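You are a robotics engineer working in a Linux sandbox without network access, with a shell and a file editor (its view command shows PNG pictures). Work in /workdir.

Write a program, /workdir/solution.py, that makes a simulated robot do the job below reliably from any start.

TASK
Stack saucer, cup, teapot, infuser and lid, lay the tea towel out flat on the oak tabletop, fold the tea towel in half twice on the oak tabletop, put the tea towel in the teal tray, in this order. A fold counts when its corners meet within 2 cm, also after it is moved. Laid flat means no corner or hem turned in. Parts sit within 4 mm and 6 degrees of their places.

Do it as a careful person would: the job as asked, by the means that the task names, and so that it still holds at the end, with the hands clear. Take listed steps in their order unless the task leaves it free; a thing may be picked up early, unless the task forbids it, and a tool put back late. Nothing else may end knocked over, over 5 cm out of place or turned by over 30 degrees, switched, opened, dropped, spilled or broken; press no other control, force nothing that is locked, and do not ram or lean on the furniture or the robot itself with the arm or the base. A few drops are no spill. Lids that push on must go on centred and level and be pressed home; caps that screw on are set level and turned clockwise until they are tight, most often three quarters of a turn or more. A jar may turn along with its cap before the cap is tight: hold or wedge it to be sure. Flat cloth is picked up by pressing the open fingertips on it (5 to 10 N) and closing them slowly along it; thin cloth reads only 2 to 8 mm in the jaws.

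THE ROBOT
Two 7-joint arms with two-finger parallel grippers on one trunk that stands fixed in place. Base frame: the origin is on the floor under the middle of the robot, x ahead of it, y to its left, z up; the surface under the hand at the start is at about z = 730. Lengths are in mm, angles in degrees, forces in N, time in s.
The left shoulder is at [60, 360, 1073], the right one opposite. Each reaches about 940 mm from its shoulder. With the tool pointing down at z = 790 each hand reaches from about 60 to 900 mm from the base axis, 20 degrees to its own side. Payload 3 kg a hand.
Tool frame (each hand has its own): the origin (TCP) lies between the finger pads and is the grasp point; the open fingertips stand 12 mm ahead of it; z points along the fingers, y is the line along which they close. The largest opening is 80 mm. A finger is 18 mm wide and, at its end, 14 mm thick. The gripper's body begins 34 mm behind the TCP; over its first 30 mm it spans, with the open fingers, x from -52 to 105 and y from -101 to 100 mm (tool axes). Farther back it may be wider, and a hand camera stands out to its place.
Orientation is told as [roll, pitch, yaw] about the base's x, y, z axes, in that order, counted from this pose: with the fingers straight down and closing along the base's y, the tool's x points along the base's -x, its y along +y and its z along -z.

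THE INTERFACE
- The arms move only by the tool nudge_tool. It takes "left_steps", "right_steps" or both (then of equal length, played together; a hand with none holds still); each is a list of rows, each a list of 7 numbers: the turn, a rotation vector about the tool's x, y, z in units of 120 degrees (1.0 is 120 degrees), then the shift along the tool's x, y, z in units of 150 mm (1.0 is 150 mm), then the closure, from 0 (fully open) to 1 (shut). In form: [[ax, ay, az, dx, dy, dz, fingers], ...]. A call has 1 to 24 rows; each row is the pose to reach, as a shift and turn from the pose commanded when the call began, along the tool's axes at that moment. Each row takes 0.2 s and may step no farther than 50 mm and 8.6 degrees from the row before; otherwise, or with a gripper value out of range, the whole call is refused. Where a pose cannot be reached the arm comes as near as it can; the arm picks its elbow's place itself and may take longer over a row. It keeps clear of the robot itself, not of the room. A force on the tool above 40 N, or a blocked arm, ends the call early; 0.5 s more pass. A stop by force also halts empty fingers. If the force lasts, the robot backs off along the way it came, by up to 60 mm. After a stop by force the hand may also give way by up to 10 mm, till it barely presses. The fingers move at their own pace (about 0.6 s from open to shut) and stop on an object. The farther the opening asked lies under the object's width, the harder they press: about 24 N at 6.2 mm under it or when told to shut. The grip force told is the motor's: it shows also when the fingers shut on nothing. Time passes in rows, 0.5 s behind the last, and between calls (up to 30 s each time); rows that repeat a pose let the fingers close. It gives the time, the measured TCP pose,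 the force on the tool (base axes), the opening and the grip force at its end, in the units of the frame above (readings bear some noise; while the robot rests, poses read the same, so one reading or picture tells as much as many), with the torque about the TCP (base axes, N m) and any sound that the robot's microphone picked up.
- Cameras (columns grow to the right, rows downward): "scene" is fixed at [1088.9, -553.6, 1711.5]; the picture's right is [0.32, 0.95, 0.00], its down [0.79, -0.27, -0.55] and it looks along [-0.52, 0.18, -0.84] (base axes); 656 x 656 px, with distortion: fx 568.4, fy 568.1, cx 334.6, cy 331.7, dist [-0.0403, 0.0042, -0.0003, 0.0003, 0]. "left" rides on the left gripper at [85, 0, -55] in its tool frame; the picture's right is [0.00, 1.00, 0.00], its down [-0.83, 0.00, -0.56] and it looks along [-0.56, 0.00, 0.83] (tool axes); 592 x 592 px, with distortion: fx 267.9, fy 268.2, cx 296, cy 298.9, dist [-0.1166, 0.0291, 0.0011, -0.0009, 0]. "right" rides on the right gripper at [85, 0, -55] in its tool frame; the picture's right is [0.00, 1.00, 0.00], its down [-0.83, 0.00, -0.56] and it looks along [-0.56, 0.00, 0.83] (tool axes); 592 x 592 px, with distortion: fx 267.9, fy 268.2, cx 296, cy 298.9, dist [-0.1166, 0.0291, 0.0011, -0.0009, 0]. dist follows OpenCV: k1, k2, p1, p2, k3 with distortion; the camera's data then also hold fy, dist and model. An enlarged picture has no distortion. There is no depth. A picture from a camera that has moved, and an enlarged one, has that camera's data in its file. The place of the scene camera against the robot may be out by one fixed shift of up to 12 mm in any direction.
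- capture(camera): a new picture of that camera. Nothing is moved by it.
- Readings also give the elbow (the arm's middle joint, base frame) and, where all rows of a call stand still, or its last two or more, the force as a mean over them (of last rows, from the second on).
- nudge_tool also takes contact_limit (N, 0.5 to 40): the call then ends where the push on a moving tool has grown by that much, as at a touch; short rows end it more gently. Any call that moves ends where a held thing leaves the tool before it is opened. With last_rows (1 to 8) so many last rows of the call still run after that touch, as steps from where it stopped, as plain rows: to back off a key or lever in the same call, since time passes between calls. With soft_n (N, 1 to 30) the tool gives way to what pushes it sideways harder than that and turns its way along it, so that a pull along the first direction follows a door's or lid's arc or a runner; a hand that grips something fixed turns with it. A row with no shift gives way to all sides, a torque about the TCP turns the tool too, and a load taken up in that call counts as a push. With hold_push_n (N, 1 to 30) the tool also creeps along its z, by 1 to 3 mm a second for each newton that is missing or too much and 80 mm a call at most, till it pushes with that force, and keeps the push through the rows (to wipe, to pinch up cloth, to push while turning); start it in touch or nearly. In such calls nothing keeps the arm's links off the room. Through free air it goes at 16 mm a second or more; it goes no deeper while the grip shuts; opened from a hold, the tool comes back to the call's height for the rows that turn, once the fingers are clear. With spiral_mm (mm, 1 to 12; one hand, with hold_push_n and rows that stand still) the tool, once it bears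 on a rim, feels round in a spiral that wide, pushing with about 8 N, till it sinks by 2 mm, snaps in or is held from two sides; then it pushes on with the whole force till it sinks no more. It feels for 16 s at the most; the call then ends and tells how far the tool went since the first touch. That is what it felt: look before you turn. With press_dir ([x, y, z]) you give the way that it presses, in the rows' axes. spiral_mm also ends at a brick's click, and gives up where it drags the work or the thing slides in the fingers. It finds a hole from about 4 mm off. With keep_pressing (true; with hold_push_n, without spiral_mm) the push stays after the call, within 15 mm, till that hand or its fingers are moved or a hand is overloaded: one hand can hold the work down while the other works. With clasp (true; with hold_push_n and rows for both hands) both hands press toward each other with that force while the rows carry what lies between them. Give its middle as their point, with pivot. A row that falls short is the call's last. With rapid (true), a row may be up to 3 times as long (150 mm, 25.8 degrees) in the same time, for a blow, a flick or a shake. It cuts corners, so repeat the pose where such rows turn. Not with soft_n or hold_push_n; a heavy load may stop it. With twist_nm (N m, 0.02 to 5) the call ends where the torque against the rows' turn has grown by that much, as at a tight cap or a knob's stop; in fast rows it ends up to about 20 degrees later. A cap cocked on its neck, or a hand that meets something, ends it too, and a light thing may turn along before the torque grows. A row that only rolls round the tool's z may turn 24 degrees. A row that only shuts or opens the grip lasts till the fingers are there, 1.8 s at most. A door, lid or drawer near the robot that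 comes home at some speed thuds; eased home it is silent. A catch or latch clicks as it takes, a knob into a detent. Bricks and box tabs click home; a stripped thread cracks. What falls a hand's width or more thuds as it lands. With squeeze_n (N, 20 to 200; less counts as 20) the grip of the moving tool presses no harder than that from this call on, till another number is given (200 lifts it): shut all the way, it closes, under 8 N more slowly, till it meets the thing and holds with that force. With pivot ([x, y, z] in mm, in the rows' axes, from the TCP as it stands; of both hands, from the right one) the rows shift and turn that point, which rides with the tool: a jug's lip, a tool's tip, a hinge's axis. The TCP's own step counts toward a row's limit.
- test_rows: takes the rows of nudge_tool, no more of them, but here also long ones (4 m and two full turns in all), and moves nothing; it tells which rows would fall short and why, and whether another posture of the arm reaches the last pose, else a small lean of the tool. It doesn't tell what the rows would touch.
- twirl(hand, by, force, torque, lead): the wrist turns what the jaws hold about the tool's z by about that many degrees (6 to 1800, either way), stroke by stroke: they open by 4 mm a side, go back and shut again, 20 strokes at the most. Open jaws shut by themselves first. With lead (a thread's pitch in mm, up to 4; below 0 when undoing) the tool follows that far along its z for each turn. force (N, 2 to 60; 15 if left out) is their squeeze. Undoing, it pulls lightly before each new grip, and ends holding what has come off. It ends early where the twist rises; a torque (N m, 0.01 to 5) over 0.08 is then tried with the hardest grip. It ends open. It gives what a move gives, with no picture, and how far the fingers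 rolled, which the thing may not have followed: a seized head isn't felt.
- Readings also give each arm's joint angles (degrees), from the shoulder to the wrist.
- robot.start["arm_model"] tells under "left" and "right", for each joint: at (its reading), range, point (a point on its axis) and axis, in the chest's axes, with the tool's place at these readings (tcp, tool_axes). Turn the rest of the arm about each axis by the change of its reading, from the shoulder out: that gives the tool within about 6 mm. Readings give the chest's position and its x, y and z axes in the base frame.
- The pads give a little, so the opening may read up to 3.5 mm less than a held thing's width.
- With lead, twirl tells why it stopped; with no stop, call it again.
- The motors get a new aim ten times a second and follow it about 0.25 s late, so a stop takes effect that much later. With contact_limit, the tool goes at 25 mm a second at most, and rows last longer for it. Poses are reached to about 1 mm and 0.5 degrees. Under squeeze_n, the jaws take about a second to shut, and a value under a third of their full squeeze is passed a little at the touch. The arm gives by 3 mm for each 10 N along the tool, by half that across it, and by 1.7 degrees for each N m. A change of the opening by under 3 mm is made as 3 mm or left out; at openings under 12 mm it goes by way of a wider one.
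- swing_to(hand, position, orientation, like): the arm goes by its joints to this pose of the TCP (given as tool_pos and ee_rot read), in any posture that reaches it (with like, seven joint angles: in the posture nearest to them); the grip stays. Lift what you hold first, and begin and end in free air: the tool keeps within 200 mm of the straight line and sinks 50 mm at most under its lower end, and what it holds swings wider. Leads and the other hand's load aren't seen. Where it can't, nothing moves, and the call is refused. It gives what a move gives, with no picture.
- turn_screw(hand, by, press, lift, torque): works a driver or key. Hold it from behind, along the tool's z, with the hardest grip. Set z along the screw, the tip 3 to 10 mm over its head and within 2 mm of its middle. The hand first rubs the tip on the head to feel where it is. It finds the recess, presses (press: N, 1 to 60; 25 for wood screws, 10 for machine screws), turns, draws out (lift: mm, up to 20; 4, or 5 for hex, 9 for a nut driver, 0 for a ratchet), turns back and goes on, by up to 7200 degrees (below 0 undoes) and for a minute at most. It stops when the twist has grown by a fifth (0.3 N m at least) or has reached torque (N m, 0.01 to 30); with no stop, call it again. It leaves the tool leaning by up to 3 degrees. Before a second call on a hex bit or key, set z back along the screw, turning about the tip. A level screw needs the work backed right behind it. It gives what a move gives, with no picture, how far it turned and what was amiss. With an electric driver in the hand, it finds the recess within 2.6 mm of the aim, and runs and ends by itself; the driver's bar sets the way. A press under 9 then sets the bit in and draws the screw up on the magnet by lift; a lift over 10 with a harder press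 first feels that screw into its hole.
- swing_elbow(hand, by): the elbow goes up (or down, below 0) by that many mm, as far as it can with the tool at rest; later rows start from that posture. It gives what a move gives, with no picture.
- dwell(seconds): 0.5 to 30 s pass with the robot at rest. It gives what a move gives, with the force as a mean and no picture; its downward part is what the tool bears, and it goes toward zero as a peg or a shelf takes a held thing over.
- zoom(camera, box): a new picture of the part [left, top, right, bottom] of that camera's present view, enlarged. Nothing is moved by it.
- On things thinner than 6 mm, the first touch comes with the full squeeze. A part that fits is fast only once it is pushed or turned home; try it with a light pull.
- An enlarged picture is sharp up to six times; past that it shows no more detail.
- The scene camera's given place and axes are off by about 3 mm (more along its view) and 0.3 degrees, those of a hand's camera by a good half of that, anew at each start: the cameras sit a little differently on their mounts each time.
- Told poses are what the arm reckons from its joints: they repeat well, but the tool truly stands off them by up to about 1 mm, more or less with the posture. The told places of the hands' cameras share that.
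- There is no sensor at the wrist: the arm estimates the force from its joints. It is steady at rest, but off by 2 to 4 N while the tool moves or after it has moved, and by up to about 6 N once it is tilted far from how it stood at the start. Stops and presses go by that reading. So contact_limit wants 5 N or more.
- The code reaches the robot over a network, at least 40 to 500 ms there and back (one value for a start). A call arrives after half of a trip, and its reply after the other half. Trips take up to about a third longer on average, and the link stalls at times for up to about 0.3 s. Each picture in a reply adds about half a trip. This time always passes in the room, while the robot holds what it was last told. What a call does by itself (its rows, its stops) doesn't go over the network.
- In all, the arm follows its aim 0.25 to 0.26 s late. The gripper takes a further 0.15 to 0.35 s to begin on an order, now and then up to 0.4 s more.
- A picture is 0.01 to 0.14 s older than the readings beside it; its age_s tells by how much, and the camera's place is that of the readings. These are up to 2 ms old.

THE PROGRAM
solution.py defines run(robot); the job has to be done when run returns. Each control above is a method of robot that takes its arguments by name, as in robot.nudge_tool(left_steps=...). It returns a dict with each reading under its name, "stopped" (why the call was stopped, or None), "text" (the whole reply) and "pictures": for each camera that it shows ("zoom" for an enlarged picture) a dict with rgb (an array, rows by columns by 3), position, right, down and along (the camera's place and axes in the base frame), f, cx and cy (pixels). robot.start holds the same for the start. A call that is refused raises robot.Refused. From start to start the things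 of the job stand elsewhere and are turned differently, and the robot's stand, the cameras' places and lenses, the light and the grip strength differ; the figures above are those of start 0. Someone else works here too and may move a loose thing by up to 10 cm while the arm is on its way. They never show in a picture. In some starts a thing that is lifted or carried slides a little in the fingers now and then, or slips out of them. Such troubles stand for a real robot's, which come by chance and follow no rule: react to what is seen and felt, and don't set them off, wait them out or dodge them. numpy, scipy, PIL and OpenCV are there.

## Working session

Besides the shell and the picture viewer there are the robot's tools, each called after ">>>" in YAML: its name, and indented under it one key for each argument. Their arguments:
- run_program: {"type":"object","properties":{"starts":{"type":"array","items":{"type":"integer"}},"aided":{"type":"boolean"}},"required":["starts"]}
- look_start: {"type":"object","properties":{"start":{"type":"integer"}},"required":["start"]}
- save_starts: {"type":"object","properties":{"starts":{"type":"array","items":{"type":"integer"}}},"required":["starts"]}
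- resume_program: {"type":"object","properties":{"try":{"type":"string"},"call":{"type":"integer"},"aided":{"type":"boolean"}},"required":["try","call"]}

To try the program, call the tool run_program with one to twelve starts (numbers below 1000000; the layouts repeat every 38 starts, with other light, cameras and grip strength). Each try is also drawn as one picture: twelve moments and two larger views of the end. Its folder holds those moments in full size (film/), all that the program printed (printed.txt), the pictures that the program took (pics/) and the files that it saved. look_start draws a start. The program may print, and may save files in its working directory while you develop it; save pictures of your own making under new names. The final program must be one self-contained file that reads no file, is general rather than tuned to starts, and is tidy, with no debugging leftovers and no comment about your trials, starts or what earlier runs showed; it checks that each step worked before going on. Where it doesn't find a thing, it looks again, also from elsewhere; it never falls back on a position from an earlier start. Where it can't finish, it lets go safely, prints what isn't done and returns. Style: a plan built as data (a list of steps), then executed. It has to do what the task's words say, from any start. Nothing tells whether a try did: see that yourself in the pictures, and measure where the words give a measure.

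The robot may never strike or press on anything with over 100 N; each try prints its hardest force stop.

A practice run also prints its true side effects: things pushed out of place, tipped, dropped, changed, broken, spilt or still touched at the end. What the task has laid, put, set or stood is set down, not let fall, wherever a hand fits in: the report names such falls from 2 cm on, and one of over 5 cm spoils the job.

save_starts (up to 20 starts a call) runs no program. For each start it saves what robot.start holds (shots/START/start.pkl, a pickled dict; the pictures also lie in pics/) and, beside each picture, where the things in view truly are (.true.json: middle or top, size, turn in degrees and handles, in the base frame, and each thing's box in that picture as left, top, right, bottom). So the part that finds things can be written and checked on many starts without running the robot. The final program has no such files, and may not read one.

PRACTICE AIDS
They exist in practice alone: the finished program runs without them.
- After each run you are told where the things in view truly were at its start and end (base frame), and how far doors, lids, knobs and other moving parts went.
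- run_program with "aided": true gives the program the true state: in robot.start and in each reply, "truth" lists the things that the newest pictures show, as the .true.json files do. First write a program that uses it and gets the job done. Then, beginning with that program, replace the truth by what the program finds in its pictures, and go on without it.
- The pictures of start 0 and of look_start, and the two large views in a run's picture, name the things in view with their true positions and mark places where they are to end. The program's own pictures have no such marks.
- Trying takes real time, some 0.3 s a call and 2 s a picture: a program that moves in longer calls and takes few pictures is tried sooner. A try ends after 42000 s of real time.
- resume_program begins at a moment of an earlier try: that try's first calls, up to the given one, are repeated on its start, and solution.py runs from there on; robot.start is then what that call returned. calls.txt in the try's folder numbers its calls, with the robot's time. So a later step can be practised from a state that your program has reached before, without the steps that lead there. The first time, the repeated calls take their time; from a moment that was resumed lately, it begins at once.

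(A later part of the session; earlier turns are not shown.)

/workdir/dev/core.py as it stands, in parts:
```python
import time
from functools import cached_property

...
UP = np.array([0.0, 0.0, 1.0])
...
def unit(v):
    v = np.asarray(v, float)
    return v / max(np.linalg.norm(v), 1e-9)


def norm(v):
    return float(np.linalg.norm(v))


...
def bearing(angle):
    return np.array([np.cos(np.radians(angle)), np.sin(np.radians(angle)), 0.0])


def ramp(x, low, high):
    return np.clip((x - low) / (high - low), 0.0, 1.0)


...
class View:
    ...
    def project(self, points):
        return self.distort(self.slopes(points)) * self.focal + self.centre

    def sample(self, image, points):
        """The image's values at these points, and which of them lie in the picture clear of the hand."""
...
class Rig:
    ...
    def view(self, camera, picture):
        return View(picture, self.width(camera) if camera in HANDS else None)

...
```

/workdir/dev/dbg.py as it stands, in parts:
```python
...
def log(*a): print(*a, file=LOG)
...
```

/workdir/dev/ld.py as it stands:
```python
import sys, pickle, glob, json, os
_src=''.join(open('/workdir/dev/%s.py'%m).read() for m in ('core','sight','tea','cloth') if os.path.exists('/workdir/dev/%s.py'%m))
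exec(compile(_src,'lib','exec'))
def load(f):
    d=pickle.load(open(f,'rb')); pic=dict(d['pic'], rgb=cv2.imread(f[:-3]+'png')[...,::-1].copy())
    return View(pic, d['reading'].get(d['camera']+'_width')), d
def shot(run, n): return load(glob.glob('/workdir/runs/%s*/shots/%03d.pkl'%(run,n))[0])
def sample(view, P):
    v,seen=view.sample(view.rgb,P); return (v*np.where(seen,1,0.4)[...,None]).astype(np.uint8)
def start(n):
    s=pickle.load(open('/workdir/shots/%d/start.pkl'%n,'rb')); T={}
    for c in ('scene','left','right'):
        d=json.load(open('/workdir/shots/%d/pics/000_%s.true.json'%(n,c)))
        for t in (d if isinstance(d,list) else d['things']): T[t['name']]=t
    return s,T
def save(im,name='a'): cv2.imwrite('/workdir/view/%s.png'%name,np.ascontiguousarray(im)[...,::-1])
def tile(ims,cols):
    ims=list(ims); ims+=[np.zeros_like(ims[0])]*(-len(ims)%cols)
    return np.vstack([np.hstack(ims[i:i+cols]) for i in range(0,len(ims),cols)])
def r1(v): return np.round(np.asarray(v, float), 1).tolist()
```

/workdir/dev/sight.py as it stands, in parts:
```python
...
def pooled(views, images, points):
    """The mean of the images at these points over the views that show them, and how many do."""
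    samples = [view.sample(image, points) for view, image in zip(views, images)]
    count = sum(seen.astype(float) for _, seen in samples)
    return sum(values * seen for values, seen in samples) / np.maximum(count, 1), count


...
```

```bash
cd /workdir; sed -i 's/^from functools import cached_property/from dataclasses import dataclass\nfrom functools import cached_property/' dev/core.py; cat > dev/tea.py <<'EOF'


# ---------------------------------------------------------------- finding the tea things

DARKER, BRIGHTER, BLUER, WHITER, EITHER = (0.2, 0.2, -1.0), (0, 0, 1.0), (-0.5, -0.9, -0.3), (0.5, 0.9, 0.3), None


@dataclass(frozen=True)
class Part:
    """A round part, measured from the middle of its foot.

    rims: circles that show as edges: radius, height, the change of tone going outward, weight, and the
        range of elevations, in the plane through the axis, from which they show.
    marks: circles that lie on one kind of surface: radius, height, kind.
    limbs: points (radius, height) on the handle; a negative radius is on the spout.
    seat: how far above this part's foot the next one stands.
    """
    name: str
    radius: float
    height: float
    seat: float
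    rims: tuple
    marks: tuple
    limbs: tuple = ()


SAUCER = Part("saucer", 61.0, 15.0, 5.0,
              rims=((59.3, 15.0, BLUER, 1.0, 0, 180), (61.0, 15.0, WHITER, 0.5, 92, 180)),
              marks=((20, 7, "china"), (42, 11, "china"), (54, 14, "china"), (60, 15, "blue"), (66, 10, "ground")))
CUP = Part("cup", 45.0, 50.0, 42.0,
           rims=((45.1, 50.0, DARKER, 1.0, 0, 180), (41.9, 48.5, EITHER, 0.3, 0, 180),
                 (45.1, 43.0, BLUER, 1.0, 0, 78), (45.1, 38.0, WHITER, 1.0, 0, 78)),
           marks=((10, 50, "china"), (28, 50, "china"), (41, 50, "china"), (51, 45, "ground")),
           limbs=((52, 42), (58, 43), (64, 40), (68, 30)))
TEAPOT = Part("teapot", 50.0, 72.0, 32.0,
              rims=((22.5, 70.5, BRIGHTER, 1.0, 100, 180), (22.5, 70.5, BRIGHTER, 1.0, 80, 100),
                    (24.0, 72.0, BRIGHTER, 0.5, 0, 80), (50.0, 36.0, EITHER, 1.0, 90, 116),
                    (50.0, 18.0, EITHER, 1.0, 55, 88), (50.0, 22.0, BLUER, 1.0, 0, 70)),
              marks=((8, 71, "dark"), (18, 71, "dark"), (29, 67, "china"), (43, 48, "china"), (57, 30, "ground")),
              limbs=((57, 53), (66, 56), (76, 55), (82, 42), (79, 27), (66, 22),
                     (-56, 35), (-63, 42), (-66, 52), (-72, 62)))
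INFUSER = Part("infuser", 26.6, 49.0, 42.0,
               rims=((26.6, 49.0, EITHER, 1.0, 0, 180), (19.4, 49.0, EITHER, 0.6, 0, 180),
                     (17.8, 47.5, EITHER, 0.6, 0, 180), (26.6, 39.5, EITHER, 0.7, 0, 70),
                     (21.5, 0.0, EITHER, 0.7, 0, 70)),
               marks=((6, 48, "dark"), (14, 48, "dark"), (23, 49, "steel"), (33, 44, "ground")))
LID = Part("lid", 27.0, 29.0, 0.0,
           rims=((27.0, 10.0, DARKER, 1.0, 85, 180), (27.0, 7.0, DARKER, 1.0, 0, 85),
                 (7.75, 24.0, WHITER, 0.4, 70, 115)),
           marks=((3, 27, "blue"), (17, 12, "china"), (24, 10, "china"), (32, 8, "ground")))
PARTS = (SAUCER, CUP, TEAPOT, INFUSER, LID)


@dataclass
class Placing:
    """Where a part is: the middle of its foot, its axis, and the heading of its handle."""
    foot: np.ndarray
    axis: np.ndarray
    handle: float = 0.0

    def at(self, height):
        return self.foot + self.axis * height

    def tilt(self):
        return float(np.degrees(np.arccos(np.clip(self.axis[2], -1, 1))))


def spokes(axis, count):
    first = unit(np.cross(axis, np.eye(3)[np.argmin(np.abs(axis))]))
    angles = np.arange(count)[:, None] * 2 * np.pi / count
    return np.cos(angles) * first + np.sin(angles) * np.cross(axis, first)


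def surfaces(view):
    """For each kind of surface, how much each pixel looks like it."""
    red, yellow, light = np.moveaxis(view.tones, -1, 0)
    warmth = 1.5 * red + yellow
    blue = ramp(-yellow, 0.2, 0.45)
    grey = ramp(-np.abs(warmth), -0.42, -0.22) * (1 - blue)
    shade = np.median(light[warmth > 0.45]) if np.any(warmth > 0.45) else np.median(light)
    bright = ramp(light, shade - 0.1, shade + 0.3)
    return dict(china=grey * bright, steel=grey, dark=grey * (1 - ramp(light, shade + 0.1, shade + 0.55)),
                blue=blue, ground=np.maximum(1 - grey - blue, 1 - bright))


def mark_match(views, kinds, part, feet, axis=UP):
    """From 0 to 1, how well the pictures show the part standing at each of these places."""
    matches = []
    for radius, height, kind in part.marks:
        points = feet[..., None, :] + axis * height + spokes(axis, 16) * radius
        values, count = pooled(views, [images[kind] for images in kinds], points)
        matches.append(np.where(count > 0, values, 0.3).mean(-1))
    return np.exp(np.log(np.array(matches) * 0.9 + 0.1).mean(0))


def rim_match(view, gradient, part, foot, axis, gain):
    """From 0 to 1, how well the picture's edges follow the rims of the part at this place."""
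    outward = spokes(axis, 72)
    table = np.array([(r, h, weight, low, high) for r, h, _, weight, low, high in part.rims])[:, None]
    points = foot + axis * table[..., 1:2] + outward * table[..., :1]
    sight = view.origin - points
    elevation = np.degrees(np.arctan2(sight @ axis, np.sum(sight * outward, -1)))
    pixels = view.project(points)
    along = np.roll(pixels, 1, 1) - np.roll(pixels, -1, 1)
    normal = along[..., ::-1] * [1, -1] / np.maximum(np.linalg.norm(along, axis=-1, keepdims=True), 1e-6)
    (across, seen), (down, _) = view.sample(gradient[0], points), view.sample(gradient[1], points)
    change = across * normal[..., :1] + down * normal[..., 1:]
    strength = np.array([np.linalg.norm(row, axis=-1) if rim[2] is None else row @ rim[2]
                         for rim, row in zip(part.rims, change)])
    strength = np.maximum(strength, 0) * gain
    weight = table[..., 2] * seen * ramp(elevation - table[..., 3], -2, 2) * ramp(table[..., 4] - elevation, -2, 2)
    return float(np.sum(weight * strength / (strength + 1)) / max(weight.sum(), 30.0))


def fit_part(view, part, guess, search=6.0):
    """Refines a placing until the part's rims lie on the picture's edges. Gives it with the match."""
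    middle, axis = guess.at(part.height * 0.8), guess.axis
    scale = view.focal[0] / norm(middle - view.origin)
    first, second = spokes(axis, 4)[:2]

    def placing(x):
        tilted = unit(axis + (first * x[3] + second * x[4]) / 40.0)
        return Placing(middle + x[:3] - tilted * part.height * 0.8, tilted, guess.handle)

    x, match = np.zeros(5), 0.0
    for blur in (1.6, 0.7, 0.3):
        sigma = max(blur * scale, 0.5)
        smooth = cv2.GaussianBlur(view.tones, (0, 0), sigma)
        gradient = [cv2.Sobel(smooth, cv2.CV_32F, *order) / 8 * np.hypot(sigma, 1.2) for order in ((1, 0), (0, 1))]

        def cost(y):
            trial = placing(y)
            return 2e-4 * (y[2:] @ y[2:]) - rim_match(view, gradient, part, trial.foot, trial.axis, 12.0)

        if blur > 1.0:
            shifts = np.arange(-search, search + 0.1, 2.0)
            x = min((np.array([*(first * a + second * b), 0.0, 0.0]) for a in shifts for b in shifts), key=cost)
        for _ in range(2):
            simplex = x + np.vstack([np.zeros(5), np.eye(5) * blur * 1.5])
            best = optimize.minimize(cost, x, method="Nelder-Mead",
                                     options=dict(initial_simplex=simplex, xatol=0.03, fatol=1e-4, maxfev=350))
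            x, match = best.x, -best.fun
    return placing(x), match


def handle_heading(views, part, placing):
    """The heading along which the pictures show the part's handle."""
    headings = np.arange(0.0, 360.0, 2.0)
    outward = np.array([bearing(angle) for angle in headings])[:, None]
    sideways, limbs = np.cross(UP, outward), np.array(part.limbs, float)
    points = placing.foot + outward * limbs[:, :1] + placing.axis * limbs[:, 1:]
    images = [surfaces(view)["china"] for view in views]
    on, left, right = (pooled(views, images, points + sideways * offset)[0] for offset in (0.0, 10.0, -10.0))
    return float(headings[np.argmax(ndimage.gaussian_filter1d((on - 0.4 * (left + right)).mean(1), 1.5, mode="wrap"))])
EOF
cat >> dev/ld.py <<'EOF'
def overlay(v,part,pl,size=300):
    c=v.project(pl.at(part.height*0.6)); half=v.focal[0]/norm(pl.at(part.height*0.6)-v.origin)*(part.radius*1.25+12); k=size/2/half
    im=cv2.warpAffine(v.rgb,np.array([[k,0,size/2-k*c[0]],[0,k,size/2-k*c[1]]]),(size,size),flags=cv2.INTER_CUBIC)
    S=spokes(pl.axis,48)
    for r,h,w,wt,lo,hi in part.rims:
        P=pl.at(h)+S*r; s=v.origin-P; e=np.degrees(np.arctan2(s@pl.axis,(s*S).sum(-1)))
        for p in (v.project(P)[(e>lo)&(e<hi)]-c)*k+size/2: cv2.circle(im,(int(p[0]*8),int(p[1]*8)),6,(255,0,0),-1,cv2.LINE_AA,3)
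    return im
NAMES=dict(saucer='blue-rimmed saucer',cup='wide teacup',teapot='little teapot',infuser='tea infuser',lid='teapot lid')
def true_placing(T,part):
    t=T[NAMES[part.name]]; c=np.array(t['centre'],float)
    if part is CUP: c-=14*bearing(t['yaw'])
    return Placing(c-UP*part.height/2,UP,t['yaw'])
EOF
cat > dev/p10.py <<'EOF'
from ld import *
out=[]
for st in (6,19):
    fs=sorted(glob.glob('/workdir/runs/033_start%d/shots/*.pkl'%st))
    for i,part in [(2,SAUCER),(2,CUP),(4,CUP),(6,TEAPOT),(7,CUP),(9,TEAPOT),(11,INFUSER),(12,TEAPOT),(14,INFUSER),(15,LID),(17,LID),(17,INFUSER)]:
        v,d=load(fs[i]); g=true_placing(d['truth'],part); t0=time.time()
        pl,m=fit_part(v,part,g); print(st,i,part.name,r1(pl.at(part.height/2)-g.at(part.height/2)),'tilt',r1(np.degrees(pl.axis[:2])),d['truth'][NAMES[part.name]]['tilt'],'m %.2f'%m,'%.1fs'%(time.time()-t0))
        if st==6: out.append(overlay(v,part,pl,290))
save(tile(out,6))
EOF
cd dev; python p10.py
```

```text
6 2 saucer [1.1, -1.7, 0.9] tilt [-0.0, -0.2] 0 m 0.74 0.6s
6 2 cup [9.4, -7.5, -3.2] tilt [3.6, 2.0] 5 m 0.53 0.7s
6 4 cup [1.5, -1.3, 0.3] tilt [3.7, 0.9] 4 m 0.60 0.6s
6 6 teapot [2.1, -2.7, 1.7] tilt [3.0, 2.2] 1 m 0.59 0.6s
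6 7 cup [-1.1, -1.0, 2.4] tilt [8.0, 3.4] 4 m 0.42 0.6s
6 9 teapot [2.0, 0.5, 2.6] tilt [-0.7, -0.0] 0 m 0.65 0.6s
6 11 infuser [1.9, -3.9, -0.5] tilt [0.5, 0.7] 0 m 0.73 0.6s
6 12 teapot [2.2, -1.8, 2.0] tilt [0.1, 0.8] 0 m 0.80 0.5s
6 14 infuser [1.6, -0.8, 0.5] tilt [-0.3, -0.2] 0 m 0.53 0.7s
6 15 lid [1.8, -2.3, 0.8] tilt [-0.2, -1.3] 0 m 0.83 0.5s
6 17 lid [2.7, -1.8, 0.2] tilt [-2.0, -6.8] 0 m 0.53 0.6s
6 17 infuser [3.2, -0.0, -0.3] tilt [-3.8, -2.6] 0 m 0.58 0.7s
19 2 saucer [-2.5, -1.9, 1.9] tilt [-0.4, -0.7] 0 m 0.73 0.5s
19 2 cup [7.7, -6.9, -0.5] tilt [-1.0, 2.9] 5 m 0.47 0.7s
19 4 cup [-3.1, -1.7, 1.5] tilt [7.6, 2.6] 6 m 0.58 0.6s
19 6 teapot [-2.5, -2.2, 2.5] tilt [0.7, 1.4] 0 m 0.61 0.7s
19 7 cup [0.9, -4.3, 6.5] tilt [-6.7, -0.8] 6 m 0.49 0.6s
19 9 teapot [0.4, -3.5, 4.3] tilt [5.0, -0.4] 6 m 0.70 0.7s
19 11 infuser [-2.8, -1.9, 0.4] tilt [-0.0, 0.3] 0 m 0.76 0.5s
19 12 teapot [-2.3, -1.0, 3.4] tilt [5.9, 0.6] 6 m 0.79 0.4s
19 14 infuser [-2.2, -0.6, 2.0] tilt [5.7, -0.5] 6 m 0.57 0.6s
19 15 lid [-2.8, -0.5, 1.9] tilt [-0.2, -1.2] 0 m 0.83 0.5s
19 17 lid [-2.6, -3.5, -2.0] tilt [-0.4, -4.4] 0 m 0.52 0.7s
19 17 infuser [-1.1, -1.5, -2.3] tilt [2.1, 2.5] 6 m 0.56 0.6s
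```

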